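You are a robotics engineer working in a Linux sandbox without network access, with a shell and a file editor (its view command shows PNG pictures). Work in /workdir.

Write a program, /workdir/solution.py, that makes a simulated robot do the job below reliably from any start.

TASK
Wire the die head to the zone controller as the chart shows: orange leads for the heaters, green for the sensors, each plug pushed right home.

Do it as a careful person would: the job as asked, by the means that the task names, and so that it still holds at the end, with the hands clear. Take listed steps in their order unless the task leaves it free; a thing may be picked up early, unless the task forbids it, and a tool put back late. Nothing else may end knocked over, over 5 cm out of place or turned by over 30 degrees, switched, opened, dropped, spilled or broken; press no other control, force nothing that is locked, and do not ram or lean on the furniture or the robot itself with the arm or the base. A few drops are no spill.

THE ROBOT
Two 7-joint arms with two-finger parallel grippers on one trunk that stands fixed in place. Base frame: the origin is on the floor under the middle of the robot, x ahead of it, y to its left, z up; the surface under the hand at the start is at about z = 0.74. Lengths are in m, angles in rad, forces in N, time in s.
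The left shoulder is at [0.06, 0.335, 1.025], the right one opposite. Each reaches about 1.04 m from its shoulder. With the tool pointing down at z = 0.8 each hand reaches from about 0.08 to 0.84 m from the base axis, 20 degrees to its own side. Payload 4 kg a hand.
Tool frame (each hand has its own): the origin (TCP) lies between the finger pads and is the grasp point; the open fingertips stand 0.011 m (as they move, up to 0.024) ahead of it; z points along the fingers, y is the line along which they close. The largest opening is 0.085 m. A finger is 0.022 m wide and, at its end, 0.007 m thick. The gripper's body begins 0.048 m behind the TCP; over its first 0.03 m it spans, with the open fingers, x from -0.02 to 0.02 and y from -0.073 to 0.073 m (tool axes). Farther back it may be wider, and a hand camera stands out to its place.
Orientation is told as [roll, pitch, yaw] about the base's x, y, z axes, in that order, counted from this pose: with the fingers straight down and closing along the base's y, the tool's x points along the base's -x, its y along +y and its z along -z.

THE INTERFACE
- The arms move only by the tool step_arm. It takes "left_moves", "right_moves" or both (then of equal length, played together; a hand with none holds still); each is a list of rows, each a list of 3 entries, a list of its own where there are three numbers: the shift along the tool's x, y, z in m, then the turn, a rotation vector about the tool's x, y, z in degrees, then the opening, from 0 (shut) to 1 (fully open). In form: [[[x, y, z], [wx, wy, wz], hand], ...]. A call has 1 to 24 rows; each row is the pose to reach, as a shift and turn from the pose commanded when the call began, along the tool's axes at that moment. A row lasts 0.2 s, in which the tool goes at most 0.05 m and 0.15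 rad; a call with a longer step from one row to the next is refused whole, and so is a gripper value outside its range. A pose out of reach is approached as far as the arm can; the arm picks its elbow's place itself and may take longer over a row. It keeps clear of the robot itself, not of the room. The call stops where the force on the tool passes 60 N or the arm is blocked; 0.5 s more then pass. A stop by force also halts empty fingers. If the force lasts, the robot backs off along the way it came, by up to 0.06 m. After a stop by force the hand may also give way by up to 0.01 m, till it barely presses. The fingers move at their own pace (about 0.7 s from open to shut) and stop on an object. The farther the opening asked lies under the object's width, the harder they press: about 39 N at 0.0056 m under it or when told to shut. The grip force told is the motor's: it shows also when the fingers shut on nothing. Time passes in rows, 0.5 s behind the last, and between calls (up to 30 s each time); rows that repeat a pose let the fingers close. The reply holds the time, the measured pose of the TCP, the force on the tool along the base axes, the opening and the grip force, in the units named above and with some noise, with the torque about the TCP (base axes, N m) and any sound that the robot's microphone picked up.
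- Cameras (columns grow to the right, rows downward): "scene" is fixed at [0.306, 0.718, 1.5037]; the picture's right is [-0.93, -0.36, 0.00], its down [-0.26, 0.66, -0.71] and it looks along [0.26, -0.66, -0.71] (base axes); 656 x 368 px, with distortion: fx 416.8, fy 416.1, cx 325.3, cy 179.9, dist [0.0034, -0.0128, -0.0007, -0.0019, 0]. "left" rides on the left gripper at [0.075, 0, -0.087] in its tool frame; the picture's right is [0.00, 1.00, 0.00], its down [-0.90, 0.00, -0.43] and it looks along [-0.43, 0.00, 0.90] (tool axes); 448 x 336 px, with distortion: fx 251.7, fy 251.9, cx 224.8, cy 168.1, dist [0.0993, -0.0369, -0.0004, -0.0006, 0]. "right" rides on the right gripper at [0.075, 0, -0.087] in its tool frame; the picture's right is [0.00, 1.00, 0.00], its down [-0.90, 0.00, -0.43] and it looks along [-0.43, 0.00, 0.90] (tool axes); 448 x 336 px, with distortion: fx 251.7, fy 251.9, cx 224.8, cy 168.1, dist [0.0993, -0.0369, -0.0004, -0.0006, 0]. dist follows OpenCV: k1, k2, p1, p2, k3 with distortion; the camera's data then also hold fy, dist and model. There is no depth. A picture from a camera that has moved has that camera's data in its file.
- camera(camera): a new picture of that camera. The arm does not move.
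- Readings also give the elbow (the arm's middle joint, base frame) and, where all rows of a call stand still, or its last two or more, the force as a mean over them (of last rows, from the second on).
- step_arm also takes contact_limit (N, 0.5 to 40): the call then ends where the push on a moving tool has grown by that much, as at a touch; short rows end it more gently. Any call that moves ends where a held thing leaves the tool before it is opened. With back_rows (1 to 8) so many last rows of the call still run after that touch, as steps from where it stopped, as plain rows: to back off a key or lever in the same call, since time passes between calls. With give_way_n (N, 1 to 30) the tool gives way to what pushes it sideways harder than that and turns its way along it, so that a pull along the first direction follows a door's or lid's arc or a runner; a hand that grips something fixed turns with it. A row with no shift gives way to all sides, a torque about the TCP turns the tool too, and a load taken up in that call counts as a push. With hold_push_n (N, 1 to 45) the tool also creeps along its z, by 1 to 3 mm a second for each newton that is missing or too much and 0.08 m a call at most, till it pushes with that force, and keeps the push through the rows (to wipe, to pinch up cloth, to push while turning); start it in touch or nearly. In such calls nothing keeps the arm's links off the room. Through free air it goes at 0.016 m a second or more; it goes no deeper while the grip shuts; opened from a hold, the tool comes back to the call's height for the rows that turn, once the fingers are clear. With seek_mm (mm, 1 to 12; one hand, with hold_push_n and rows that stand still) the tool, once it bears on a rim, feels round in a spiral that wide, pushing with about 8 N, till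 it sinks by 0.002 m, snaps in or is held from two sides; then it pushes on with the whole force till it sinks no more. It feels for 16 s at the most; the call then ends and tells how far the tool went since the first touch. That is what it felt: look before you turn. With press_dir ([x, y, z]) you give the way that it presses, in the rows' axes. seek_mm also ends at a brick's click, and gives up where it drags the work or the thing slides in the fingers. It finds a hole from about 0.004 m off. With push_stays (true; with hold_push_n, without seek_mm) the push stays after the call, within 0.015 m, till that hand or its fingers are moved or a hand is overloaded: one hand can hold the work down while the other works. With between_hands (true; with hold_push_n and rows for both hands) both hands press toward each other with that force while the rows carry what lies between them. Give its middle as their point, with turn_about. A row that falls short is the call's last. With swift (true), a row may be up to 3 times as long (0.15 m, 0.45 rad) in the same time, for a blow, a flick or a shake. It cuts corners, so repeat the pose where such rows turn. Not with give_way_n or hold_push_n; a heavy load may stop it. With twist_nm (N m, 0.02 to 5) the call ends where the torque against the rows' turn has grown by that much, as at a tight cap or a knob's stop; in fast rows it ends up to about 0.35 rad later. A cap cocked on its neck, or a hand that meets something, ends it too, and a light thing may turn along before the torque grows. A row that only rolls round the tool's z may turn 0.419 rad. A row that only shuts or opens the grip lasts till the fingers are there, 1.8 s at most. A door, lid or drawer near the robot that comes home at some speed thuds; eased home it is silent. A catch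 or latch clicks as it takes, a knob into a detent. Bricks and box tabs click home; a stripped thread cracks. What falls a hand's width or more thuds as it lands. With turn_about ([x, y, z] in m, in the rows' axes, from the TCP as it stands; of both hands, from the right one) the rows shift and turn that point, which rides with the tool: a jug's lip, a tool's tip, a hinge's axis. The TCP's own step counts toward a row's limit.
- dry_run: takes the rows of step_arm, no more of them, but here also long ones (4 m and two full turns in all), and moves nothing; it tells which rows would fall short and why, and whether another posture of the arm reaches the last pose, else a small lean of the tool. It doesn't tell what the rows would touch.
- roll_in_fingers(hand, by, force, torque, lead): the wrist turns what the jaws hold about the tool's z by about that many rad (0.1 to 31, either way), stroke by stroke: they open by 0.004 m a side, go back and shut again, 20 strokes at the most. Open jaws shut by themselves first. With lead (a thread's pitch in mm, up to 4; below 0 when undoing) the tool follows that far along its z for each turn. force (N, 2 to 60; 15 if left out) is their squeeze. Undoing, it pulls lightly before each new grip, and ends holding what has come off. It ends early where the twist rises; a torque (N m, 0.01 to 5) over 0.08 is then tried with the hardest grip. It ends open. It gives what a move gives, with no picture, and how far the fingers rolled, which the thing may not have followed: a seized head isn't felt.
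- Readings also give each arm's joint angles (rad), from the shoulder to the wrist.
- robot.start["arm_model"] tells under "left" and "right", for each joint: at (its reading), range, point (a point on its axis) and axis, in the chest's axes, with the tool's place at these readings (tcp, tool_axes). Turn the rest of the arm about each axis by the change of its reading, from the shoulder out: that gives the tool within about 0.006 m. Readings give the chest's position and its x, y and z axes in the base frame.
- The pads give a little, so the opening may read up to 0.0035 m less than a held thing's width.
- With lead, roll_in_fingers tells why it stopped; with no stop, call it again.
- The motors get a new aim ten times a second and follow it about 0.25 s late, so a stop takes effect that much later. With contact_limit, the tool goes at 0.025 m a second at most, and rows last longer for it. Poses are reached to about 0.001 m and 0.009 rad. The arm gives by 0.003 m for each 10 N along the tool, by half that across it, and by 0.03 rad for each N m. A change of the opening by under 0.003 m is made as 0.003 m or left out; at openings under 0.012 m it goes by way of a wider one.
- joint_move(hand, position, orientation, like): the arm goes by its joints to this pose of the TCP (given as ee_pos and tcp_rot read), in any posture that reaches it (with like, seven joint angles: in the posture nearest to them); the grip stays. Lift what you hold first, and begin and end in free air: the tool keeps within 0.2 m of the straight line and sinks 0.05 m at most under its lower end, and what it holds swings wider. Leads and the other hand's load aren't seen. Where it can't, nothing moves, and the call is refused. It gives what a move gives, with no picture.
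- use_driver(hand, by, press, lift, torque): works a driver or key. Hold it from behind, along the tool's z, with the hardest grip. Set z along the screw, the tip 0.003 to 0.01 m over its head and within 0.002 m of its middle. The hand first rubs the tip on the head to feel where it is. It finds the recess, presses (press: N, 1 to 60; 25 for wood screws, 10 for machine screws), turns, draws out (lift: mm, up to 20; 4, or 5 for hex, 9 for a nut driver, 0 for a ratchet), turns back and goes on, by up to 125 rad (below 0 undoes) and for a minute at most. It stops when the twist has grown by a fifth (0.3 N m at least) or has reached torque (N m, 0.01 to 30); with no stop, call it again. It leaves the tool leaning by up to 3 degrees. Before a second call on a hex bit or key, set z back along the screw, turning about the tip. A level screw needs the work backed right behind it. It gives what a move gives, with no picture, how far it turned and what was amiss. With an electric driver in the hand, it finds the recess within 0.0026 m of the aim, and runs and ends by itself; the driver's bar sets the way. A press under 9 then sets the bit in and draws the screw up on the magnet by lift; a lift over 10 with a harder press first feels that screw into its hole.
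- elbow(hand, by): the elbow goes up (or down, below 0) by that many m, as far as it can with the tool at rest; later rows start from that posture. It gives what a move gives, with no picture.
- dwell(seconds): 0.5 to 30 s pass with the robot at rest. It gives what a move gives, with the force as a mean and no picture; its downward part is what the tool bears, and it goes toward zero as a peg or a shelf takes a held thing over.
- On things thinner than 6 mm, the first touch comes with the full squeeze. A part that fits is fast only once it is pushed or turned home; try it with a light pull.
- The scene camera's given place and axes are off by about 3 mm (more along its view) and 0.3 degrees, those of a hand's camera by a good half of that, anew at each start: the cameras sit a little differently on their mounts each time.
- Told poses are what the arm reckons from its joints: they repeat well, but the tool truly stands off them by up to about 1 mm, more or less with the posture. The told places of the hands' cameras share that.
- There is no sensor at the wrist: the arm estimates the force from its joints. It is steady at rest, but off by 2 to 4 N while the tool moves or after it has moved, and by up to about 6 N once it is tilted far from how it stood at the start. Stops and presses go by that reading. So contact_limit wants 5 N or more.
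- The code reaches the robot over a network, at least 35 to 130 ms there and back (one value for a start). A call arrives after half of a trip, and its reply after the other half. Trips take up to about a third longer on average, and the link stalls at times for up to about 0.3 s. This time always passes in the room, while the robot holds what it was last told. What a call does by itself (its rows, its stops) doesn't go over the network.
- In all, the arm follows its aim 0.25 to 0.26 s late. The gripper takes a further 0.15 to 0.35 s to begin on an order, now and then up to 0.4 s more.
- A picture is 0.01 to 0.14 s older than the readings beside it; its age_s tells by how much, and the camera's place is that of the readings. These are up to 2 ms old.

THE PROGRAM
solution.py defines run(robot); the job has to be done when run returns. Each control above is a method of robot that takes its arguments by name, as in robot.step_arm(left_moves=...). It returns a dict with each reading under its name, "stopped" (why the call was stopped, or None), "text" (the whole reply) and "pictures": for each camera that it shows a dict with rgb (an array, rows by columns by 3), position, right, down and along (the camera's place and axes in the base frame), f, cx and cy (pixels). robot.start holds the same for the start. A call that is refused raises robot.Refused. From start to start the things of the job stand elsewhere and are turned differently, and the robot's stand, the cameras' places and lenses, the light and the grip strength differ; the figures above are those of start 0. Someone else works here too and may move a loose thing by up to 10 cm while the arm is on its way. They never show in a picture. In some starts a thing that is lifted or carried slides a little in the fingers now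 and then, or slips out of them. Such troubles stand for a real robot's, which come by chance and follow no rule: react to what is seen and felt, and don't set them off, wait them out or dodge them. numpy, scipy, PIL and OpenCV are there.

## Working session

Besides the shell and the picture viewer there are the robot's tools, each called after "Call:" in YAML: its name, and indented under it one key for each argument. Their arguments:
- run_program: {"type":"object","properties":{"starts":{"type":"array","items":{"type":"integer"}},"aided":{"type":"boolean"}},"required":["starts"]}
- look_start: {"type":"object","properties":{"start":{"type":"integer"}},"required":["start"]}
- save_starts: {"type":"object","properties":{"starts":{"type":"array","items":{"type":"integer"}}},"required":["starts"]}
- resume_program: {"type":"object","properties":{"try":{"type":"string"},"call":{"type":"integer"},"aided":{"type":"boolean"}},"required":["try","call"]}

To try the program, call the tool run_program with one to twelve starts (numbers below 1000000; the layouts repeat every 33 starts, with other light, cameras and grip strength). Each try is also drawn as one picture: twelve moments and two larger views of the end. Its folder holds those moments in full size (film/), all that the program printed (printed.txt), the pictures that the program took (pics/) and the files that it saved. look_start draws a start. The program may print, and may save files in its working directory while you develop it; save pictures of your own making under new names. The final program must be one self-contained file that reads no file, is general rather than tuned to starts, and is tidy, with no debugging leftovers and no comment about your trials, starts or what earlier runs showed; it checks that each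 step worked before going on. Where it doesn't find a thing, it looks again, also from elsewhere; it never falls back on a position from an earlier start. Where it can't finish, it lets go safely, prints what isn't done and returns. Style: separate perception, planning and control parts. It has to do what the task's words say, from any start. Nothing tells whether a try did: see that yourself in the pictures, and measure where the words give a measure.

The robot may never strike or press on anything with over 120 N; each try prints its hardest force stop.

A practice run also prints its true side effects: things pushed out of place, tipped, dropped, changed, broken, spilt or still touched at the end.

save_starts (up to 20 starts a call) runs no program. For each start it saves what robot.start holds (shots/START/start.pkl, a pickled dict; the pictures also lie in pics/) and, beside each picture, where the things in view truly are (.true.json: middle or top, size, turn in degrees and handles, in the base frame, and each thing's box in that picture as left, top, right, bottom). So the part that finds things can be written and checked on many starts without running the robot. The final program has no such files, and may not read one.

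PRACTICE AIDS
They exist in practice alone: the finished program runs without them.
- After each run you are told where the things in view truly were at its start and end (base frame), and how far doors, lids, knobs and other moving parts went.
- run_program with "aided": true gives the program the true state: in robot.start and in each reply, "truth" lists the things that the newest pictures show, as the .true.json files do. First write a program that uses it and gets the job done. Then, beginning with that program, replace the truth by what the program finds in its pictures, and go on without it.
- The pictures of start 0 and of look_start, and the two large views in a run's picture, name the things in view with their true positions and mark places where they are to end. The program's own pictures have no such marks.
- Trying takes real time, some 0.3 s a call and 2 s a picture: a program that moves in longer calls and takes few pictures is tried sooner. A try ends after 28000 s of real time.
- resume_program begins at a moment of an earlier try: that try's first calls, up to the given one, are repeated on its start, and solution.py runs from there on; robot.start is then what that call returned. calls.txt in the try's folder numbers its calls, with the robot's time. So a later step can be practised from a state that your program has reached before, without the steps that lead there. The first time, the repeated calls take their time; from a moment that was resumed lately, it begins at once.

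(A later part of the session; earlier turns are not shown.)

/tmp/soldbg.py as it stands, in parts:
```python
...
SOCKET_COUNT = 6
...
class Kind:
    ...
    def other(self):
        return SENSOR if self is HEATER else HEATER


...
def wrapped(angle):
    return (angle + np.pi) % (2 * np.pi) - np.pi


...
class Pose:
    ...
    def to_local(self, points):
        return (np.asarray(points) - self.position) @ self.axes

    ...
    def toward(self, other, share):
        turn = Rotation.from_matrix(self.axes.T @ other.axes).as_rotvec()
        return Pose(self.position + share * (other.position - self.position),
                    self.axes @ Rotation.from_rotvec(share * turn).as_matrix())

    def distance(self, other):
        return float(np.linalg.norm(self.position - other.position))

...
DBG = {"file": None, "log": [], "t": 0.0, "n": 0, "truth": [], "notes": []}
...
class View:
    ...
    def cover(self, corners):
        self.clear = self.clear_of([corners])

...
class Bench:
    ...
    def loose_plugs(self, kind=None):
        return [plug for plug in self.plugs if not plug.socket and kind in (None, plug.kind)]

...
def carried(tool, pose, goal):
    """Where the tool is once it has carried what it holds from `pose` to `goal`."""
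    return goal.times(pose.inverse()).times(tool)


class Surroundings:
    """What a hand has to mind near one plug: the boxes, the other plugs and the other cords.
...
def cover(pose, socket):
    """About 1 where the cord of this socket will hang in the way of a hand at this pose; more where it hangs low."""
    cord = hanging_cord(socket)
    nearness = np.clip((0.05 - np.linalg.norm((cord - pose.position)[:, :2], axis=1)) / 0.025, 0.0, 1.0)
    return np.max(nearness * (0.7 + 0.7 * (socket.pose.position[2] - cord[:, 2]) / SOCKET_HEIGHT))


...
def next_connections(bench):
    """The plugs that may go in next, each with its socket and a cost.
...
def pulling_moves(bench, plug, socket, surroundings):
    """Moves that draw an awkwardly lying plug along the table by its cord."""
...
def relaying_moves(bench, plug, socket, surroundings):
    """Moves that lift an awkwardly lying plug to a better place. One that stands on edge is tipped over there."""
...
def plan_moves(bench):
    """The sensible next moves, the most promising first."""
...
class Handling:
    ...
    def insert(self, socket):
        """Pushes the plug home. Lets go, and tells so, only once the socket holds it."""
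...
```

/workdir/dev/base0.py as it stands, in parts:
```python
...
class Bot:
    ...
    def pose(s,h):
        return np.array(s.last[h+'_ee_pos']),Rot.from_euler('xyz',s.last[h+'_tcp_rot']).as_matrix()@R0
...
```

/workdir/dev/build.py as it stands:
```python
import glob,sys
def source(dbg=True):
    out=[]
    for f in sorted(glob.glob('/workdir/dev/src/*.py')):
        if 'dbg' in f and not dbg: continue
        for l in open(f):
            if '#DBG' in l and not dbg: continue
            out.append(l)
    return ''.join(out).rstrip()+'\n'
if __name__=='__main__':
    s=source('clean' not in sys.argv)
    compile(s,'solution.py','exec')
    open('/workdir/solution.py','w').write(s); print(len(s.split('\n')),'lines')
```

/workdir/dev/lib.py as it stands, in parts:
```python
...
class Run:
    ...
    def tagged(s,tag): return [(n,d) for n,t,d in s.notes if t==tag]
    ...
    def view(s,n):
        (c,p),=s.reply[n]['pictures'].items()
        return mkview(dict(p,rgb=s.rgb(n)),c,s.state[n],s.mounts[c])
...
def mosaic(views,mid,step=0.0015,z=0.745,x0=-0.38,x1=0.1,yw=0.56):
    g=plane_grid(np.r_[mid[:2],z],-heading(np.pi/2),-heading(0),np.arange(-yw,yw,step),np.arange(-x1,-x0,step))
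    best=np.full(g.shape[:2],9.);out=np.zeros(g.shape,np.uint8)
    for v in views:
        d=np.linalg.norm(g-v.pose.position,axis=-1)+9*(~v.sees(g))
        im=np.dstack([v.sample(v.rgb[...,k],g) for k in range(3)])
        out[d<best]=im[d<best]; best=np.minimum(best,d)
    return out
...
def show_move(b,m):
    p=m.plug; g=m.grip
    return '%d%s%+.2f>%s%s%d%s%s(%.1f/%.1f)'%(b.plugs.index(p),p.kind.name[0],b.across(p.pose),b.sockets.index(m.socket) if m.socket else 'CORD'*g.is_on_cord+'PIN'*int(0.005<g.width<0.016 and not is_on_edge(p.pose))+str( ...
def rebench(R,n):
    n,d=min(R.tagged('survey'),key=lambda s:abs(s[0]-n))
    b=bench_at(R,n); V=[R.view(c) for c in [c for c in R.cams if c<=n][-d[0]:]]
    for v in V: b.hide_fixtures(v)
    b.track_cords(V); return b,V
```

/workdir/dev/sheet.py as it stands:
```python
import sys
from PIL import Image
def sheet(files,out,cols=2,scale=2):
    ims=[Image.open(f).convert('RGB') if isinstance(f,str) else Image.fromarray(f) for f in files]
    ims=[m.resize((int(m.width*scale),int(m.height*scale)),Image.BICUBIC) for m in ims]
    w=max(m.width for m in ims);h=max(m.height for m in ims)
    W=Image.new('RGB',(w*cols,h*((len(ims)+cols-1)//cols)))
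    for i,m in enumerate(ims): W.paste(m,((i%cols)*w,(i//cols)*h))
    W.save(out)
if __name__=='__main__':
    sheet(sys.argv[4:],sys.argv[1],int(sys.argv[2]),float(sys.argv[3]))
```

View /workdir/v/a.png

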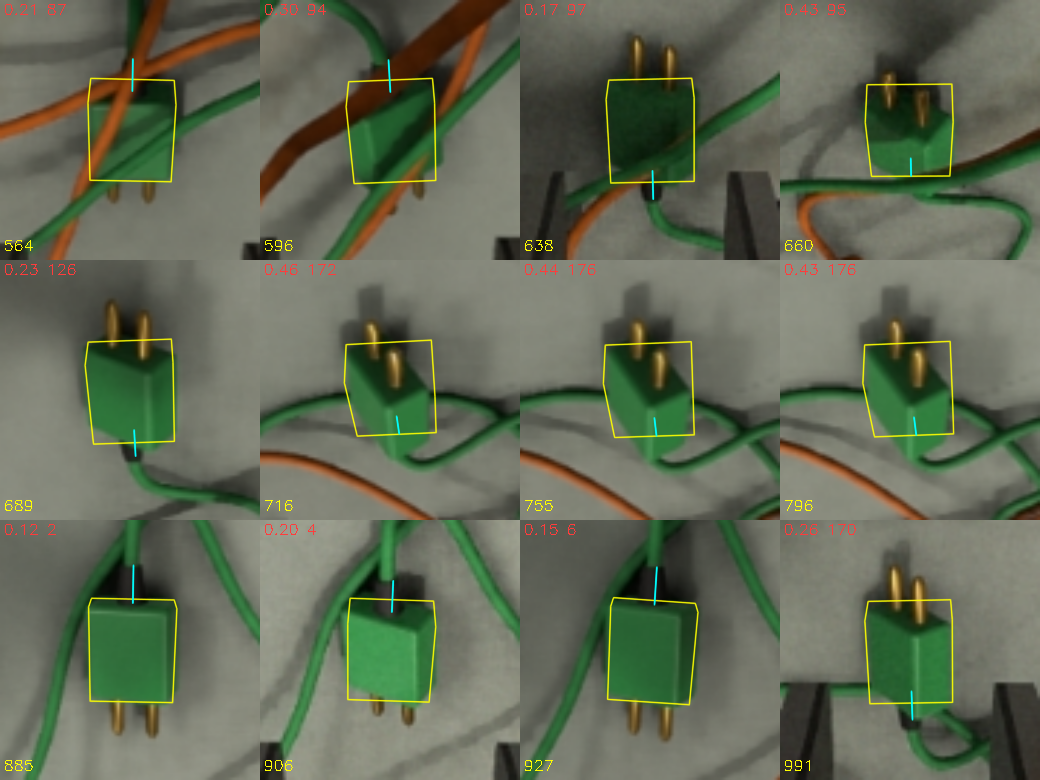

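```bash
cd /workdir; grep -c "shut 0.02[789]" runs/0{15,19,20,21}_*/dbg.txt | grep -v ":0"; echo; grep -c "EDGE" runs/0{15,19,20,21}_*/dbg.txt | grep -v ":0"; cat /tmp/why.py; cat /tmp/t4.py; python3 /tmp/t4.py 021_start110 57 84 124 163 190 227 295 452 496 520
```

```text
runs/015_start16/dbg.txt:1
runs/019_start44/dbg.txt:6
runs/021_start110/dbg.txt:5

runs/019_start44/dbg.txt:3
runs/021_start110/dbg.txt:1
import sys; sys.path.insert(0,'/workdir/dev')
from lib import *
import soldbg; soldbg.DBG['file']='off'
for a in sys.argv[1:]:
    if '_' in a: R=Run(a); continue
    n,i=map(int,a.split(':')); b,V=rebench(R,n); p=b.plugs[i]; s=p.partner.socket.partner; S=Surroundings(b,p)
    print(R.dir[-11:],n,'trace',len(p.cord),'cord grips',[(round(g.risk,1),round(l,2)) for g,c,l in cord_grips(p,S)[:6]])
    for f in (pulling_moves,relaying_moves): print('  ',' '.join(show_move(b,m) for m in sorted(f(b,p,s,S),key=lambda m:m.cost)[:3]))
import sys; sys.path.insert(0,'/workdir/dev')
from lib import *
import soldbg; soldbg.DBG['file']='off'
for a in sys.argv[1:]:
    if '_' in a: R=Run(a); continue
    b,V=rebench(R,int(a)); t=time.time(); M=plan_moves(b); print(R.dir[-11:],a,'%.1fs'%(time.time()-t),' '.join(show_move(b,m) for m in M[:4]))
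21_start110 57 1.6s 8s+0.17>[-0.19  0.21]r12(0.0/2.1) 8s+0.17>[-0.19  0.21]r22(0.0/2.2) 8s+0.17>[-0.2   0.21]r33(0.0/2.3) 8s+0.17>CORD[-0.23  0.24]l3(0.0/2.5)
21_start110 84 0.1s 0h+0.23>6l12(0.0/0.5) 0h+0.23>6r22(0.0/0.8) 0h+0.23>6r33(0.0/0.8) 0h+0.23>2l12(0.0/1.0)
21_start110 124 0.2s 3h+0.32>2l12(0.0/-7.0) 3h+0.32>2l22(0.0/-6.7) 3h+0.32>2r33(0.0/-6.6) 3h+0.32>2l33(0.0/-5.3)
21_start110 163 1.9s 7s-0.11>[-0.26 -0.15]l12(0.0/2.0) 7s-0.11>CORD[-0.29 -0.16]l3(0.0/2.1) 7s-0.11>CORD[-0.29 -0.16]r3(0.0/2.1) 7s-0.11>[-0.26 -0.15]l22(0.0/2.1)
21_start110 190 0.3s 1h+0.11>0l12(0.0/0.5) 2h+0.02>8r12e0,45(0.3/1.2) 2h+0.02>8r22e-30,-25(0.3/1.2) 2h+0.02>8l22e-30,-25(0.3/1.2)
21_start110 227 1.8s 2h+0.02>CORD[-0.3   0.01]r3e0,-45(0.3/-5.0) 2h+0.02>CORD[-0.3   0.01]l3e0,-45(0.3/-5.0) 2h+0.02>PIN[-0.08 -0.03]r0e0,25(0.5/-4.3) 2h+0.02>PIN[-0.08 -0.03]l0e0,25(0.5/-4.3)
21_start110 295 2.4s 11s-0.04>3l12(0.0/0.5) 11s-0.04>3l22(0.0/0.6) 11s-0.04>3r12(0.0/1.0) 11s-0.04>3l33(0.0/1.1)
21_start110 452 8.1s 10s-0.35>PIN[-0.08 -0.3 ]r0(0.3/2.2) 10s-0.35>PIN[-0.08 -0.3 ]r0(0.3/2.2) 10s-0.35>[-0.11 -0.3 ]r22R(0.0/2.7) 10s-0.35>CORD[-0.11 -0.24]r3(0.0/2.7)
21_start110 496 11.6s 10s-0.34>CORD[-0.18 -0.18]r3(0.0/3.0) 10s-0.34>CORD[-0.15 -0.22]r3e-15,0(0.1/3.1) 10s-0.34>CORD[-0.17 -0.2 ]r3(0.0/3.2) 10s-0.34>CORD[-0.1  -0.22]r3Re20,0(0.1/3.2)
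21_start110 520 9.9s 6s+0.24>1r33(0.0/1.0) 6s+0.24>1l12(0.0/1.3) 6s+0.24>1l22(0.0/2.3) 10s-0.34>CORD[-0.11 -0.24]r22Re-30,0(0.1/2.7)
```

```bash
cd /workdir; cat dev/src/50_bench.py
```

```text
# ----------------------------------------------------------------------------------------------------------------------
# Perception: what is known of the bench
# ----------------------------------------------------------------------------------------------------------------------

@dataclass(eq=False)
class Socket:
    """`partner` is the socket that the chart joins it to."""
    kind: Kind
    pose: Pose
    name: str
    partner: "Socket" = None
    plug: "Plug" = None
    extra_pushes: int = 0
    is_checked: bool = False

    def plug_pose(self, way_out=0.0):
        """Where its plug is, when that much short of being home."""
        return self.pose.shifted((0.0015 - self.kind.half_length - way_out) * self.pose.axes[:, 0])

    def way_out(self, pose):
        return -self.plug_pose().to_local(pose.position)[0]


@dataclass(eq=False)
class Plug:
    """`partner` is the plug at the other end of its lead, and `cord` the line that its cord is seen to follow."""
    kind: Kind
    pose: Pose
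    partner: "Plug" = None
    socket: Socket = None
    cord: np.ndarray = None
    is_seen: bool = True
    close_pose: Pose = None
    failed_grips: list = field(default_factory=list)
    times_shifted: int = 0

    def follow(self, pose):
        """Takes the pose seen from afar, but trusts an earlier close look as to which end has the pins."""
        close = self.close_pose
        is_reversed = close and close.distance(pose) < 0.008 and close.axes[:, 0] @ pose.axes[:, 0] < -0.7
        self.pose = Pose(pose.position, pose.axes @ turned(np.pi)) if is_reversed else pose

    def surface(self):
        kind = self.kind
        body = np.array(list(itertools.product(np.linspace(-1, 1, 5), (-1, 0, 1), (-1, 1))))
        ends = [[-kind.tail_length, 0.0, 0.003], [kind.half_length + kind.pin_length, 0.0, 0.0]]
        return self.pose.to_base(np.r_[body * (kind.half_length, kind.half_width, kind.half_height), ends])


class Bench:
    """The sockets, the plugs and the cords. `middle` lies between the panels, level with the sockets."""

    def __init__(self, panels, chart):
        self.panels = panels
        self.middle = panels[0].pose.toward(panels[1].pose, 0.5)
        self.table_z = self.middle.position[2] - SOCKET_HEIGHT
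        self.box_points = np.concatenate([panel.surface() for panel in panels])
        self.sockets = [Socket(socket_kind(index), panel.socket(index),
                               f"{socket_kind(index).name} socket {index // 2 + 1} of the {name}")
                        for panel, name in zip(panels, ("controller", "die head")) for index in range(SOCKET_COUNT)]
        for (zone, part), offset in itertools.product(chart, (0, 1)):
            first, second = self.sockets[2 * zone + offset], self.sockets[SOCKET_COUNT + 2 * part + offset]
            first.partner, second.partner = second, first
        self.plugs = []
        self.cords = dict.fromkeys(KINDS, np.zeros((0, 3)))

    def loose_plugs(self, kind=None):
        return [plug for plug in self.plugs if not plug.socket and kind in (None, plug.kind)]

    def across(self, pose):
        """How far something lies to the left of the middle."""
        return self.middle.to_local(pose.position)[1]

    def is_pinned(self, plug):
        """Tells whether the loose cord of another lead lies on this plug, so that it would be carried along."""
        cords = [other.cord for other in self.loose_plugs() if other not in (plug, plug.partner)]
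        x, y, z = Pose(plug.pose.position, turned(plug.pose.yaw)).to_local(np.concatenate([np.zeros((0, 3)), *cords])).T
        return bool(np.any((np.abs(x) < plug.kind.tail_length) & (np.abs(y) < plug.kind.half_width)
                           & (z > 0.002) & (z < plug.kind.half_height + 0.008)))

    def hide_fixtures(self, view):
        for panel in self.panels:
            view.cover(panel.corners())
        for plug in self.plugs:
            if plug.socket:
                view.cover(plug.pose.to_base(1.3 * plug_body(plug.kind)))

    def check_sockets(self, views):
        """Takes a plug for loose again where the views show its socket empty."""
        for socket in self.sockets:
            if socket.plug:
                back = socket.plug_pose().to_base([[-0.01, y, socket.kind.half_height] for y in (-0.005, 0.0, 0.005)])
                shares = [colour_share(view.sample(view.warmth, back), socket.kind).max()
                          for view in views if view.sees(back).all()]
                if shares and np.median(shares) < 0.3:
                    debug("EMPTY", socket.name, shares)  #DBG
                    socket.plug.socket, socket.plug, socket.extra_pushes = None, None, 0

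    def track_plugs(self, views):
        """Matches the plugs that lie in these views to the known ones. Tells whether all of them are found."""
        sightings = find_loose_plugs(views, self.table_z, self.loose_plugs(),
                                     lambda kind, place: -0.45 < self.middle.to_local(place)[0] < 0.2)
        for kind in KINDS:
            loose, seen = self.loose_plugs(kind), [sighting for sighting in sightings if sighting.kind is kind]
            costs = np.full((len(loose), len(seen) + len(loose)), 1.25)
            for (row, plug), (column, sighting) in itertools.product(enumerate(loose), enumerate(seen)):
                costs[row, column] = np.sqrt(plug.pose.distance(sighting.pose)) + 2.5 * sighting.misfit
            rows, columns = linear_sum_assignment(costs)
            for row, column in zip(rows, columns):
                loose[row].is_seen = column < len(seen)
                if loose[row].is_seen:
                    if loose[row].pose.distance(seen[column].pose) > 0.01 or seen[column].misfit > 0.25: debug("moved", self.plugs.index(loose[row]), self.middle.to_local(loose[row].pose.position)[:2], self.middle.to_local(seen[column].pose.position)[:2], round(np.degrees(seen[column].pose.yaw)), seen[column].misfit, "EDGE" * int(is_on_edge(seen[column].pose)), "UP %.0f %.0f" % ((seen[column].pose.position[2] - self.table_z - kind.half_height) * 1000, np.degrees(seen[column].pose.pitch)) if seen[column].pose.pitch else "")  #DBG
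                    loose[row].follow(seen[column].pose)
            new = [sighting for column, sighting in enumerate(seen) if column not in columns and sighting.misfit < 0.3]
            missing = SOCKET_COUNT - sum(plug.kind is kind for plug in self.plugs)
            self.plugs += [Plug(kind, sighting.pose) for sighting in sorted(new, key=lambda new: new.misfit)[:missing]]
        return len(self.plugs) == len(self.sockets) and all(plug.is_seen for plug in self.loose_plugs())

    def track_cords(self, views):
        self.cords = find_cords(views, self.middle.shifted(-SOCKET_HEIGHT * UP), self.loose_plugs())
        for plug in self.loose_plugs():
            plug.cord = trace_cord(self.cords, plug.kind, plug.pose)

    def pair_plugs(self):
        """Finds out which plugs share a lead."""
        for kind in KINDS:
            all_known = sum(plug.kind is kind for plug in self.plugs) == SOCKET_COUNT
            single = [plug for plug in self.loose_plugs(kind) if not plug.partner]
            doubts = {pair: pairing_doubt(*pair) for pair in itertools.permutations(single, 2)}
            pairings = [list(zip(order[::2], order[1::2])) for order in itertools.permutations(single)]
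            for first, second in min(pairings, key=lambda pairs: sum(doubts[pair] for pair in pairs)):
                debug("pair", self.plugs.index(first), self.plugs.index(second), round(self.across(first.pose), 3), round(self.across(second.pose), 3), doubts[first, second], len(first.cord), len(second.cord))  #DBG
                if all_known or doubts[first, second] < 1.2:
                    first.partner, second.partner = second, first


def seated_offset(view, socket):
    """How far a plug stands out of its socket and to its side, in a view from above; NaN where none is seen there."""
    view.cover(socket_plate(socket.pose))
    patch = PlugPatch(view, socket.kind, socket.plug_pose().position)
    guess = min(np.arange(-0.002, 0.014, 0.002), key=lambda out: patch.outline_misfit(socket.plug_pose(out)))
    straight = fit_plug([patch], socket.plug_pose(guess), x=0.003)
    askew = fit_plug([patch], straight, x=0.003, y=0.002, yaw=0.1)
    is_seen = patch.outline_misfit(askew) < 0.35 and patch.share_in_view(askew) > 0.3
    back = socket.pose.to_local(askew.to_base([-socket.kind.half_length, 0.0, 0.0]))
    return (socket.way_out(straight), back[1]) if is_seen else (np.nan, np.nan)


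def seated_offsets(view, sockets):
    """The same for all of a panel's sockets, less the small error of the view that they have in common."""
    offsets = np.array([seated_offset(view, socket) for socket in sockets])
    debug("inspect", (offsets.T * 1000).round(1).tolist())  #DBG
    return offsets - np.clip(np.median(np.nan_to_num(offsets), axis=0), (-0.0005, -0.002), (0.0008, 0.002))
```

```bash
cd /workdir; cat /tmp/prep.py; cat > /tmp/pm.py <<'E'
import sys; sys.path.insert(0,'/workdir/dev')
from lib import *
import soldbg; soldbg.DBG['file']='off'
for a in sys.argv[1:]:
    if '_' in a: R=Run(a); continue
    b,V=rebench(R,int(a)); C=sorted(next_connections(b),key=lambda c:c[2])
    print(a,'conn',[(b.plugs.index(p),b.sockets.index(s),round(float(c),1)) for p,s,c in C[:6]])
    m=[m for m in plan_moves(b) if m.socket][0]; pair=m.socket,m.socket.partner
    for plug in b.loose_plugs():
        if plug is m.plug or plug is m.plug.partner or cover(plug.pose,m.socket)<0.55: continue
        socket = next((goal for other, goal, _ in C if other is plug and goal not in pair), None)
        if not socket: print('  no socket',b.plugs.index(plug)); continue
        later = [other for other in b.sockets[:SOCKET_COUNT] if not other.plug and socket not in (other, other.partner)]
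        S = Surroundings(b, plug, {**dict.fromkeys(later, 0.4), m.socket: 3.0})
        M=sorted(pulling_moves(b,plug,socket,S)+relaying_moves(b,plug,socket,S),key=lambda m:m.cost)
        print('  ',show_move(b,m),'covers %.2f'%cover(plug.pose,m.socket),' '.join(show_move(b,m) for m in M[:3]))
E
python3 /tmp/pm.py 021_start110 30 57 84 163 190 295 373 452 520
```

```text
import sys; sys.path.insert(0,'/workdir/dev')
from lib import *
import soldbg; soldbg.DBG['file']='off'
#
for a in sys.argv[1:]:
    R=Run(a)
    for n,_ in R.tagged('survey')[:14]:
        b=bench_at(R,n)
        if not b.loose_plugs(): continue
        t=time.time(); M=plan_moves(b)
        k=next((i for i,m in enumerate(M) if m.socket),0)
        if k and k<=6: print(a,n,'%.1fs'%(time.time()-t),show_move(b,M[k]),'<=',' '.join(show_move(b,m)+'x%.2f'%b.middle.to_local(m.plug.pose.position)[0] for m in M[:1]),flush=True)
30 conn [(1, 2, 0.0), (2, 6, 0.0), (11, 3, 0.6), (7, 7, 0.6), (5, 2, 1.5), (8, 7, 2.0)]
   1h+0.11>2l12(0.0/0.5) covers 0.96 8s+0.17>[-0.19  0.21]r12(0.0/2.2) 8s+0.17>[-0.19  0.21]r22(0.0/2.3) 8s+0.17>CORD[-0.23  0.24]l3(0.0/2.5)
   1h+0.11>2l12(0.0/0.5) covers 0.86 11s-0.02>[-0.26 -0.06]l12(0.0/1.5) 11s-0.02>[-0.26 -0.09]l22(0.0/1.8) 11s-0.02>[-0.26 -0.06]r12(0.0/1.8)
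57 conn [(1, 2, 0.0), (2, 6, 0.0), (8, 7, 2.6), (11, 3, 2.8), (8, 3, 3.0), (6, 1, 3.4)]
   1h+0.11>2l12(0.0/0.5) covers 0.96 8s+0.17>[-0.19  0.21]r12(0.0/2.1) 8s+0.17>[-0.19  0.21]r22(0.0/2.2) 8s+0.17>[-0.2   0.21]r33(0.0/2.3)
84 conn [(0, 6, 0.0), (1, 2, 0.5), (0, 2, 0.5), (2, 6, 0.5), (11, 3, 2.1), (1, 0, 2.2)]
163 conn [(1, 0, 0.0), (2, 8, 0.0), (11, 3, 2.0), (7, 7, 3.2), (7, 9, 3.9), (11, 1, 3.9)]
   1h+0.11>0l12(0.0/0.5) covers 0.92 7s-0.11>[-0.26 -0.15]l12(0.0/2.0) 7s-0.11>CORD[-0.29 -0.16]l3(0.0/2.1) 7s-0.11>CORD[-0.29 -0.16]r3(0.0/2.1)
190 conn [(1, 0, 0.0), (2, 8, 0.0), (11, 3, 4.0), (7, 7, 4.3), (4, 10, 4.3), (5, 4, 4.4)]
295 conn [(11, 3, 0.0), (8, 9, 0.1), (7, 7, 0.3), (11, 7, 0.4), (8, 7, 0.7), (8, 3, 1.1)]
373 conn [(4, 10, 0.0), (5, 4, 0.1), (8, 9, 0.1), (6, 1, 1.2), (8, 1, 2.6), (10, 11, 2.6)]
452 conn [(8, 9, 0.0), (10, 11, 0.0), (10, 5, 0.3), (6, 1, 1.0), (8, 1, 2.5), (9, 11, 4.0)]
520 conn [(8, 9, 0.0), (10, 5, 0.0), (6, 1, 0.1), (10, 11, 0.3), (8, 5, 2.3), (8, 1, 2.3)]
```

```bash
cd /workdir; cat > /tmp/zm.py <<'E'
# zm.py RUN n,n,.. x0 x1 y0 y1 step cols : zoomed mosaics
import sys; sys.path.insert(0,'/workdir/dev')
from lib import *
R=Run(sys.argv[1]); mid=R.panels[0].pose.toward(R.panels[1].pose,.5).position
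x0,x1,y0,y1,step=map(float,sys.argv[3:8]); cols=int(sys.argv[8]); S=R.tagged('survey'); ims=[]
for w in map(int,sys.argv[2].split(',')):
    n,d=min(S,key=lambda s:abs(s[0]-w)); cams=[c for c in R.cams if c<=n][-d[0]:]
    im=mosaic([R.view(c) for c in cams[:6]],mid+(0,(y0+y1)/2,0),step,x0=x0,x1=x1,yw=(y1-y0)/2)
    im=np.clip(im*1.4,0,255).astype(np.uint8); cv2.putText(im,str(n),(3,14),0,.5,(255,255,0)); ims.append(im)
while len(ims)%cols: ims.append(ims[0]*0)
Image.fromarray(np.vstack([np.hstack(ims[i:i+cols]) for i in range(0,len(ims),cols)])).save('/workdir/v/a.png')
E
python3 /tmp/zm.py 021_start110 30,84,124,190,227,253,295,373,520 -0.36 -0.02 -0.08 0.32 0.001 3
```

```text
(no output)
```

View /workdir/v/a.png

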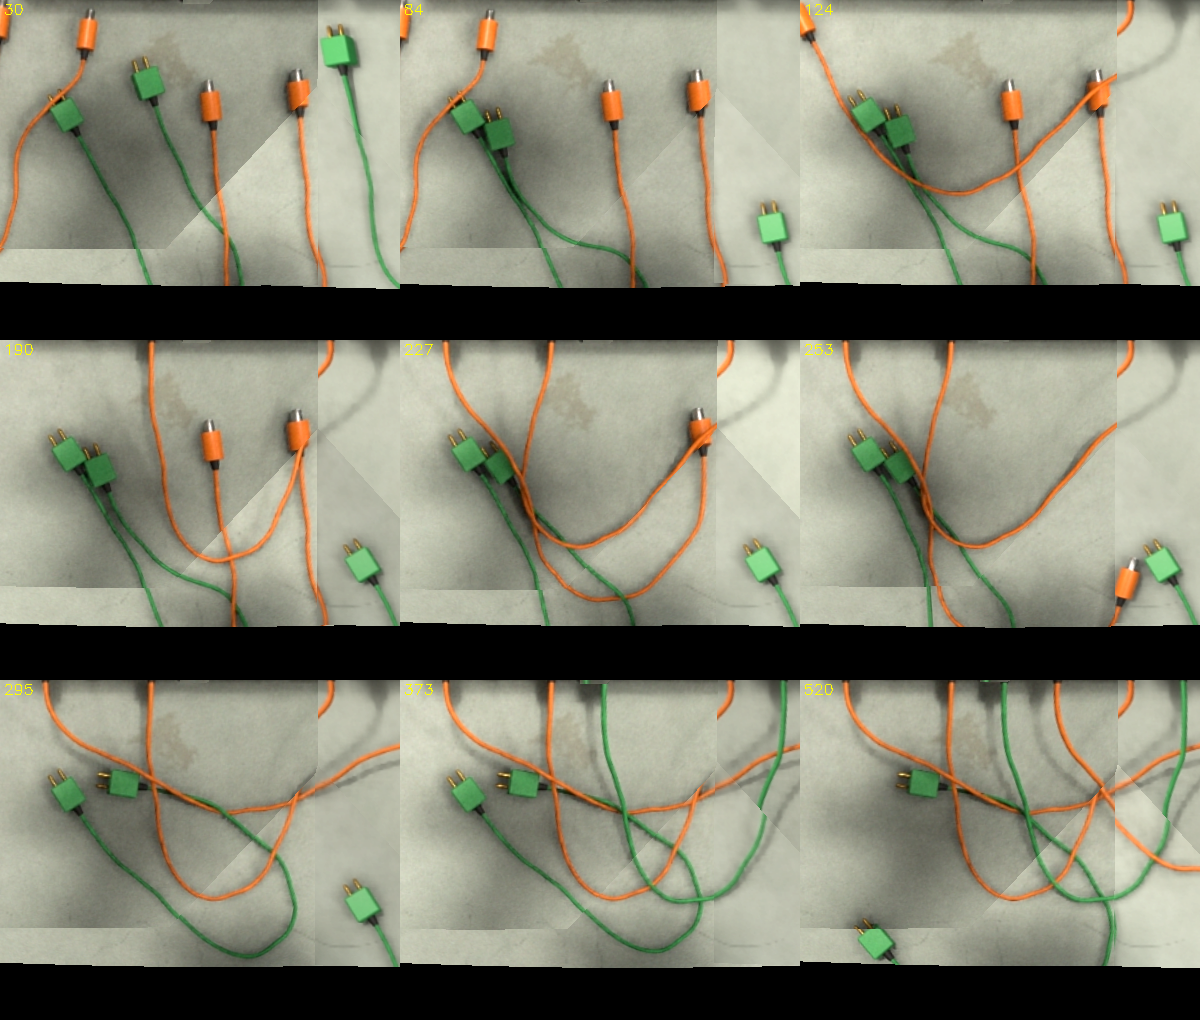

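```bash
cd /workdir; cat > /tmp/sb.py <<'E'
import sys,glob; sys.path.insert(0,'/workdir/dev')
from lib import *
rows=[]
for d in sorted(glob.glob('/workdir/runs/02[01]_*')):
    R=Run(d.split('/')[-1]); S=R.tagged('survey'); txt=open(d+'/dbg.txt').read().split('== plug')[1:]
    M=R.tagged('move')
    for k,(n,(i,hand,tool,entry,end)) in enumerate(M):
        if end.position[2]>0.775: continue
        a=[s for s in S if s[0]<=n][-1]; nxt=[s for s in S if s[0]>n]
        if not nxt: continue
        b=nxt[0]; t=[x for x in txt if x.startswith(' %d '%i)]
        line=[l for l in open(d+'/dbg.txt') if '#%d] == plug'%n in l][-1]
        failed=any('FAILED' in l and n<int(l.split('#')[1].split(']')[0])<b[0] for l in open(d+'/dbg.txt'))
        if failed: continue
        p0=a[1][1][i][1]; p1=b[1][1][i][1]; plan=carried(p0,tool,end)
        if 'CORD' in line: continue
        e=plan.to_local(p1.position); back=plan.to_local(p0.position)
        near=min(p1.distance(q[1]) for j,q in enumerate(b[1][1]) if j!=i)
        rows.append((e[0],e[1],back[0],back[1],np.degrees(wrapped(p1.yaw-plan.yaw)),near))
r=np.array(rows); print(len(r)); d=np.hypot(r[:,0],r[:,1])
print('dist pct',np.percentile(d,[25,50,75,90,95]).round(3)); print('ahead',np.percentile(r[:,0],[5,25,50,75,95]).round(3),'side',np.percentile(abs(r[:,1]),[50,75,95]).round(3))
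sh=(r[:,0]*r[:,2]+r[:,1]*r[:,3])/(r[:,2]**2+r[:,3]**2); print('share back',np.percentile(sh,[5,25,50,75,95]).round(2))
print('yaw',np.percentile(abs(r[:,4]),[50,75,90]).round()); print('nearest plug',np.sort(r[:,5])[:12].round(3))
E
python3 /tmp/sb.py; cat dev/src/70_arms.py
```

```text
# ----------------------------------------------------------------------------------------------------------------------
# Control: the arms
# ----------------------------------------------------------------------------------------------------------------------

class Arms:
    """Moves the hands along tool poses, keeps the latest readings, counts the snaps heard and takes pictures."""

    MOST_ROWS = 24
    TURN_PER_ROW = 0.13
    PLAIN_POSTURE = [-0.5, 0.4, -0.9, 1.6, 0.4, 1.3, 2.6]
    # With the wrist bent this way, the last joint has room to turn the tool far to either side.
    WORK_POSTURE = [-0.5, 0.4, -0.9, 1.6, 0.4 - np.pi, -1.3, 2.6 - np.pi]

    def __init__(self, robot):
        self.robot, self.reading = robot, robot.start
        self.asked_opening = dict.fromkeys(HANDS, FULL_OPENING)
        self.mount_errors = dict.fromkeys(HANDS, np.zeros(6))
        self.side_errors = {hand: [] for hand in HANDS}
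        self.snaps = 0

    def tool(self, hand):
        axes = Rotation.from_euler("xyz", self.reading[hand + "_tcp_rot"]).as_matrix() @ TOOL_DOWN
        return Pose(np.array(self.reading[hand + "_ee_pos"]), axes)

    def opening(self, hand):
        return self.reading[hand + "_width"]

    def force(self, hand):
        return np.array(self.reading[hand + "_force"])

    def look(self, hand):
        picture = self.robot.camera(camera=hand)["pictures"][hand]
        return View(picture, hand, self.tool(hand), self.opening(hand), self.mount_errors[hand])

    def rows(self, hand, path):
        start = self.tool(hand)
        return [[start.to_local(pose.position).tolist(),
                 Rotation.from_matrix(start.axes.T @ pose.axes).as_rotvec(degrees=True).tolist(),
                 self.asked_opening[hand] / FULL_OPENING] for pose in path]

    def step(self, paths, **options):
        """Plays one pose a row, for each hand that has a path. Tells whether nothing stopped the arms."""
        moves = {hand + "_moves": self.rows(hand, path) for hand, path in paths.items()}
        self.reading = self.robot.step_arm(**moves, **options)
        self.snaps += any(sound in str(self.reading.get("heard")) for sound in ("snap", "click"))
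        if "out of reach" in self.reading["text"]: debug("  ~", [l[:5] + l[54:] for l in self.reading["text"].split("\n") if "out of reach" in l])  #DBG
        return not self.reading["stopped"]

    def move(self, stops, pace=0.045, **options):
        """Takes each hand through its stops on straight lines, at `pace` a row. Tells whether they got there."""
        paths = {}
        for hand, poses in stops.items():
            paths[hand] = []
            for start, end in zip([self.tool(hand), *poses], poses):
                count = int(max(start.distance(end) / pace, start.angle(end) / self.TURN_PER_ROW)) + 1
                paths[hand] += [start.toward(end, row / count) for row in range(1, count + 1)]
        length = max(map(len, paths.values())) + 1
        paths = {hand: path + [path[-1]] * (length - len(path)) for hand, path in paths.items()}
        for first in range(0, length, self.MOST_ROWS):
            part = {hand: path[first:first + self.MOST_ROWS] for hand, path in paths.items()}
            if not self.step(part, **options) or not all(self.settles_at(hand, part[hand][-1]) for hand in part):
                return False
        return True

    def feel(self, hand, stops, limit=9.0, pace=0.005):
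        """Moves slowly and stops at a touch. Tells whether the hand got through all its stops."""
        return all(self.move({hand: [stop]}, pace, contact_limit=limit)
                   for stop in stops if self.tool(hand).distance(stop) > 0.001)

    def seek(self, hand, direction, spiral):
        """Presses lightly along a direction and feels round for a hole."""
        tool = self.tool(hand)
        self.step({hand: [tool] * 8}, hold_push_n=12.0, seek_mm=spiral, press_dir=(direction @ tool.axes).tolist())

    def push(self, hand, direction, axes, idle, farthest, forces):
        """Pushes along a direction with these forces in turn, wiggling in between, until something snaps; eases off.

        The arm yields under the load, so each step turns the tool back to `axes` and gives way to side forces.
        `idle` is the force that is read in free air.
        """
        start = aim = self.tool(hand)
        snaps, fingertips = self.snaps, np.array([0.0, 0.0, 0.02])
        for wanted in forces:
            for _ in range(10):
                tool, load = self.tool(hand), self.force(hand) - idle
                missing, is_far = wanted + load @ direction, (tool.position - start.position) @ direction > farthest
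                debug("   push", ((tool.position - start.position) * 1000).round(1), load.round(0), round(tool.angle(Pose(tool.position, axes)), 3), self.opening(hand), self.snaps - snaps) if VERBOSE else None  #DBG
                if missing < 2.0 or is_far:
                    break
                shift = min(0.0035, missing / 2500) * direction + (load - (load @ direction) * direction) / 4000
                goal = Pose(tool.to_base(fingertips) + shift - axes @ fingertips, axes)
                aim = aim.times(tool.inverse()).times(goal)
                if not self.step({hand: [goal]}):
                    return
            if self.snaps > snaps or is_far or wanted == forces[-1]:
                break
            debug("WIGGLE", wanted, ((tool.position - start.position) * 1000).round(1), load.round(0))  #DBG
            if not self.wiggle(hand, direction):
                return
        tool = self.tool(hand)
        debug("pushed", ((tool.position - start.position) * 1000).round(1), (self.force(hand) - idle).round(0), self.snaps - snaps)  #DBG
        self.move({hand: [tool.times(aim.inverse()).times(tool)]}, 0.005)
        debug("   eased", ((self.tool(hand).position - start.position) * 1000).round(1), (self.force(hand) - idle).round(0)) if VERBOSE else None  #DBG

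    def wiggle(self, hand, direction):
        """Spirals a little round a level direction and comes back to the middle, which frees pins that jam."""
        tool, across = self.tool(hand), np.cross(UP, direction)
        radii = np.r_[np.linspace(0.0005, 0.004, 21), 0.002, 0.0]
        return self.step({hand: [tool.shifted(radius * (np.cos(0.8 * row) * UP + np.sin(0.8 * row) * across))
                                 for row, radius in enumerate(radii)]})

    def is_at(self, hand, pose):
        return self.tool(hand).distance(pose) < 0.004 and self.tool(hand).angle(pose) < 0.02

    def settles_at(self, hand, pose):
        return self.is_at(hand, pose) or self.step({hand: [self.tool(hand)]}) and self.is_at(hand, pose)

    def can_reach(self, hand, stops):
        reply = self.robot.dry_run(**{hand + "_moves": self.rows(hand, stops)})
        if "fall short" in reply["text"]: debug("dry", reply["text"].replace("posture", "pose")[:150])  #DBG
        return "fall short" not in reply["text"]

    def set_opening(self, hand, opening):
        """Opens or shuts the fingers with the tool at rest, and waits until they stand still."""
        self.asked_opening[hand] = opening
        for _ in range(4):
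            before = self.opening(hand)
            self.step({hand: [self.tool(hand)]})
            if abs(self.opening(hand) - before) < 0.0006 or abs(self.opening(hand) - opening) < 0.0015:
                break

    def in_work_posture(self, hand):
        angles = self.reading[hand + "_joint angles"]
        return abs(angles[0]) < 1.7 and angles[4] < 0 and angles[5] < 0

    def take_work_posture(self, hand):
        """Changes the arm's posture in free air, in two goes where it finds no way in one."""
        for postures in ([self.WORK_POSTURE], [self.PLAIN_POSTURE, self.WORK_POSTURE]):
            for place in ([0.42, 0.3, 1.1], [0.38, 0.42, 1.06], [0.46, 0.2, 1.12], [0.5, 0.4, 1.15]):
                for posture in postures:
                    if self.in_work_posture(hand):
                        return
                    try:
                        self.reading = self.robot.joint_move(hand=hand, orientation=[0.0, 0.0, 0.0], like=posture,
                                                             position=[place[0], SIDE[hand] * place[1], place[2]])
                        debug("posture", hand, place, posture[5], self.reading[hand + "_joint angles"])  #DBG
                    except self.robot.Refused as refusal:
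                        debug("refused", hand, place, posture[5], refusal, self.reading[hand + "_joint angles"])  #DBG
                        break

Traceback (most recent call last):
  File "/tmp/sb.py", line 12, in <module>
    line=[l for l in open(d+'/dbg.txt') if '#%d] == plug'%n in l][-1]
         ~~~~~~~~~~~~~~~~~~~~~~~~~~~~~~~~~~~~~~~~~~~~~~~~~~~~~~~~^^^^
IndexError: list index out of range
```

```bash
cd /workdir; sed -i "s/line=\[l for l in open(d+'\/dbg.txt') if '#%d\] == plug'%n in l\]\[-1\]/line=[l for l in open(d+'\/dbg.txt') if '#%d] == plug'%(n-1) in l][-1]/" /tmp/sb.py; python3 /tmp/sb.py; grep -n "==\|FAILED" runs/021_start74/dbg.txt | cut -c1-150; cat /tmp/flip.py | head -20
```

```text
59
dist pct [0.002 0.003 0.018 0.029 0.036]
ahead [-0.008 -0.001  0.     0.002  0.025] side [0.002 0.013 0.033]
share back [-0.06 -0.01  0.    0.03  0.28]
yaw [ 5. 17. 55.]
nearest plug [0.034 0.035 0.036 0.042 0.044 0.047 0.047 0.054 0.054 0.056 0.058 0.063]
12:[56 #30] == plug 2 heater [-0.073  0.125] 5 -> [-0.287  0.221] right lean 3 entry [0. 0.] CORD risk 0.00 cost 2.53
17:[100 #54] == plug 8 sensor [-0.164 -0.094] 0 -> 7 left lean 12 entry [0. 0.]  risk 0.00 cost 0.63
28:[160 #97] == plug 11 sensor [-0.164 -0.007] 0 -> 3 left lean 22 entry [0. 0.]  risk 0.00 cost -6.96
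39:[219 #138] == plug 3 heater [-0.102 -0.154] -15 -> 4 left lean 12 entry [0. 0.]  risk 0.00 cost 0.98
50:[279 #177] == plug 1 heater [-0.124 -0.237] -52 -> 10 right lean 12 entry [0. 0.]  risk 0.00 cost -6.58
61:[332 #216] == plug 9 sensor [-0.071  0.258] 9 -> 1 right lean 12 entry [0. 0.]  risk 0.00 cost 0.55
73:[388 #256] == plug 10 sensor [-0.063  0.17 ] 18 -> [-0.282  0.133] right lean 3 entry [0. 0.] CORD risk 0.00 cost -5.70
78:[427 #280] == plug 10 sensor [-0.166  0.149] 25 -> 9 right lean 12 entry [0. 0.]  risk 0.00 cost -6.97
90:[491 #318] == plug 0 heater [-0.067  0.04 ] -8 -> 8 right lean 12 entry [0. 0.]  risk 0.22 cost 0.95
102:[552 #357] == plug 2 heater [-0.055  0.139] 21 -> [-0.245  0.067] left lean 3 entry [ 0. 25.] CORD risk 0.23 cost -3.64
112:[586 #375] FAILED
113:[594 #385] == plug 2 heater [-0.055  0.138] 18 -> [-0.273  0.062] left lean 22 entry [0. 0.] CORD risk 0.22 cost -2.67
123:[625 #401] FAILED
124:[633 #411] == plug 2 heater [-0.06   0.139] 21 -> 0 right lean 33 entry [-15.   0.]  risk 1.97 cost 0.50
134:[676 #432] FAILED
136:[684 #442] == plug 2 heater [-0.074  0.134] 27 -> 0 right lean 22 entry [0. 0.]  risk 1.00 cost -1.74
150:[727 #463] FAILED
151:[736 #473] == plug 2 heater [-0.071  0.135] 27 -> [-0.275 -0.003] left lean 3 entry [ 0. 25.] CORD risk 0.23 cost -1.38
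156:[779 #499] == plug 2 heater [-0.121  0.1  ] 30 -> 0 left lean 12 entry [0. 0.]  risk 2.00 cost 0.29
165:[823 #519] FAILED
167:[831 #529] == plug 2 heater [-0.104  0.112] -9 -> 0 left lean 12 entry [0. 0.]  risk 2.00 cost 0.44
180:[896 #575] == plug 6 sensor [-0.093 -0.321] -18 -> 11 right lean 12 entry [0. 0.]  risk 0.00 cost 0.83
191:[948 #614] == plug 7 sensor [-0.119 -0.403] -18 -> 5 right lean 12 entry [0. 0.]  risk 0.00 cost -6.67
202:[1019 #656] == plug 4 heater [0.038 0.363] 8 -> [-0.12   0.341] left lean 3 entry [0. 0.] CORD risk 0.00 cost 2.04
206:[1055 #680] == plug 4 heater [-0.031  0.348] 6 -> 2 left lean 12 entry [0. 0.]  risk 0.00 cost 0.54
217:[1110 #719] == plug 5 heater [0.026 0.448] 19 -> 6 left lean 12 entry [0. 0.]  risk 0.00 cost -6.95
import sys; sys.path.insert(0,'/workdir/dev')
from lib import *
import glob
DBG['file']='off'
def brass(view,kind,pose):
    xs=-(kind.half_length+np.array([0.004,0.006,0.008,0.010]))
    w=[np.clip(view.sample(view.warmth,pose.to_base([[x,y,0] for x in xs])),-0.1,0.4).mean() for y in (-0.0055,0,0.0055)]
    return min(w[0],w[2])-max(w[1],0)
rows=[]
for run in sorted(glob.glob('/workdir/runs/0[01][0189]_start*')):
    name=run.split('/')[-1]
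    if name[:3] not in('008','009','010','011'): continue
    try: R=Run(name)
    except Exception as e: continue
    tz=R.panels[0].pose.position[2]-SOCKET_HEIGHT
    for n,(kind,pose) in R.tagged('aim'):
        v=R.view(n); p=PlugPatch(v,kind,pose.position)
        a=fit_on_level([p],pose); b=fit_on_level([p],nudged(a,(0,0,0,np.pi,0,0)))
        rows.append((name,n,kind.name,p.misfit(a),p.misfit(b),p.tail_misfit(a),p.tail_misfit(b),brass(v,kind,a),brass(v,kind,b)))
pickle.dump(rows,open('/tmp/flip.pkl','wb'))
```

```bash
cd /workdir; python3 /tmp/zm.py 021_start74 30,54,256,318,357,411,499,529,575 -0.34 0.0 -0.16 0.34 0.00125 3; sed -n '102,180p' runs/021_start74/dbg.txt | grep "==\|TUG\|shut\|held\|FAIL\|CLING" | cut -c1-110
```

```text
[552 #357] == plug 2 heater [-0.055  0.139] 21 -> [-0.245  0.067] left lean 3 entry [ 0. 25.] CORD risk 0.23 c
[568 #366] shut 0.0027
[572 #369] TUG [ 4.5 -1.5  1.8]
[574 #370] TUG [ 5.1 -0.7  2.5]
[575 #371] TUG [ 6.  -0.4  2. ]
[586 #375] FAILED
[594 #385] == plug 2 heater [-0.055  0.138] 18 -> [-0.273  0.062] left lean 22 entry [0. 0.] CORD risk 0.22 co
[608 #393] shut 0.0032
[611 #395] TUG [4.1 0.4 0.7]
[612 #396] TUG [ 3.4 -0.3  1.4]
[614 #397] TUG [4.3 0.4 1.4]
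[625 #401] FAILED
[633 #411] == plug 2 heater [-0.06   0.139] 21 -> 0 right lean 33 entry [-15.   0.]  risk 1.97 cost 0.50
[650 #420] shut 0.018
[650 #421] held [ 7.3 -0.7  0. ] pitch -9.9 0.03 truth-est [-11.   -0.3  -0. ] yaw -1 tilt 78
[658 #425] TUG [ 0.8  0.1 -4.1]
[662 #427] TUG [ 1.8 -2.  -6.9]
[676 #432] FAILED
[684 #442] == plug 2 heater [-0.074  0.134] 27 -> 0 right lean 22 entry [0. 0.]  risk 1.00 cost -1.74
[700 #450] shut 0.0175
[700 #451] held [ 4.5 -0.3 -0. ] pitch -13.2 0.02 truth-est [-7.5  0.5  1.2] yaw -2 tilt 75
[706 #454] TUG [ 1.3  1.8 -2.3]
[710 #456] TUG [ 1.7 -1.3 -3.9]
[712 #457] TUG [ 1.3 -3.1 -3.3]
[714 #458] TUG [ 1.  -1.8 -3.9]
[727 #463] FAILED
[736 #473] == plug 2 heater [-0.071  0.135] 27 -> [-0.275 -0.003] left lean 3 entry [ 0. 25.] CORD risk 0.23 c
[752 #482] shut 0.0025
[779 #499] == plug 2 heater [-0.121  0.1  ] 30 -> 0 left lean 12 entry [0. 0.]  risk 2.00 cost 0.29
[792 #507] shut 0.018
[792 #508] held [ 4.8 -0.2 -0. ] pitch -0.0 0.03 truth-est [-0.8 -0.3 -0.1] yaw 0 tilt 89
[805 #512] TUG [-0.7 -4.  -3.4]
[807 #513] TUG [-0.6 -4.9 -3.6]
[823 #519] FAILED
[831 #529] == plug 2 heater [-0.104  0.112] -9 -> 0 left lean 12 entry [0. 0.]  risk 2.00 cost 0.44
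[845 #537] shut 0.018
[845 #538] held [3.8 0.7 0. ] pitch -12.8 0.02 truth-est [-5.6 -0.5  1.7] yaw 2 tilt 75
[860 #544] held [-0.2  0.4 -0. ] pitch -0.9 0.01 truth-est [-2.5 -1.2  0.6] yaw 3 tilt 75
[896 #575] == plug 6 sensor [-0.093 -0.321] -18 -> 11 right lean 12 entry [0. 0.]  risk 0.00 cost 0.83
```

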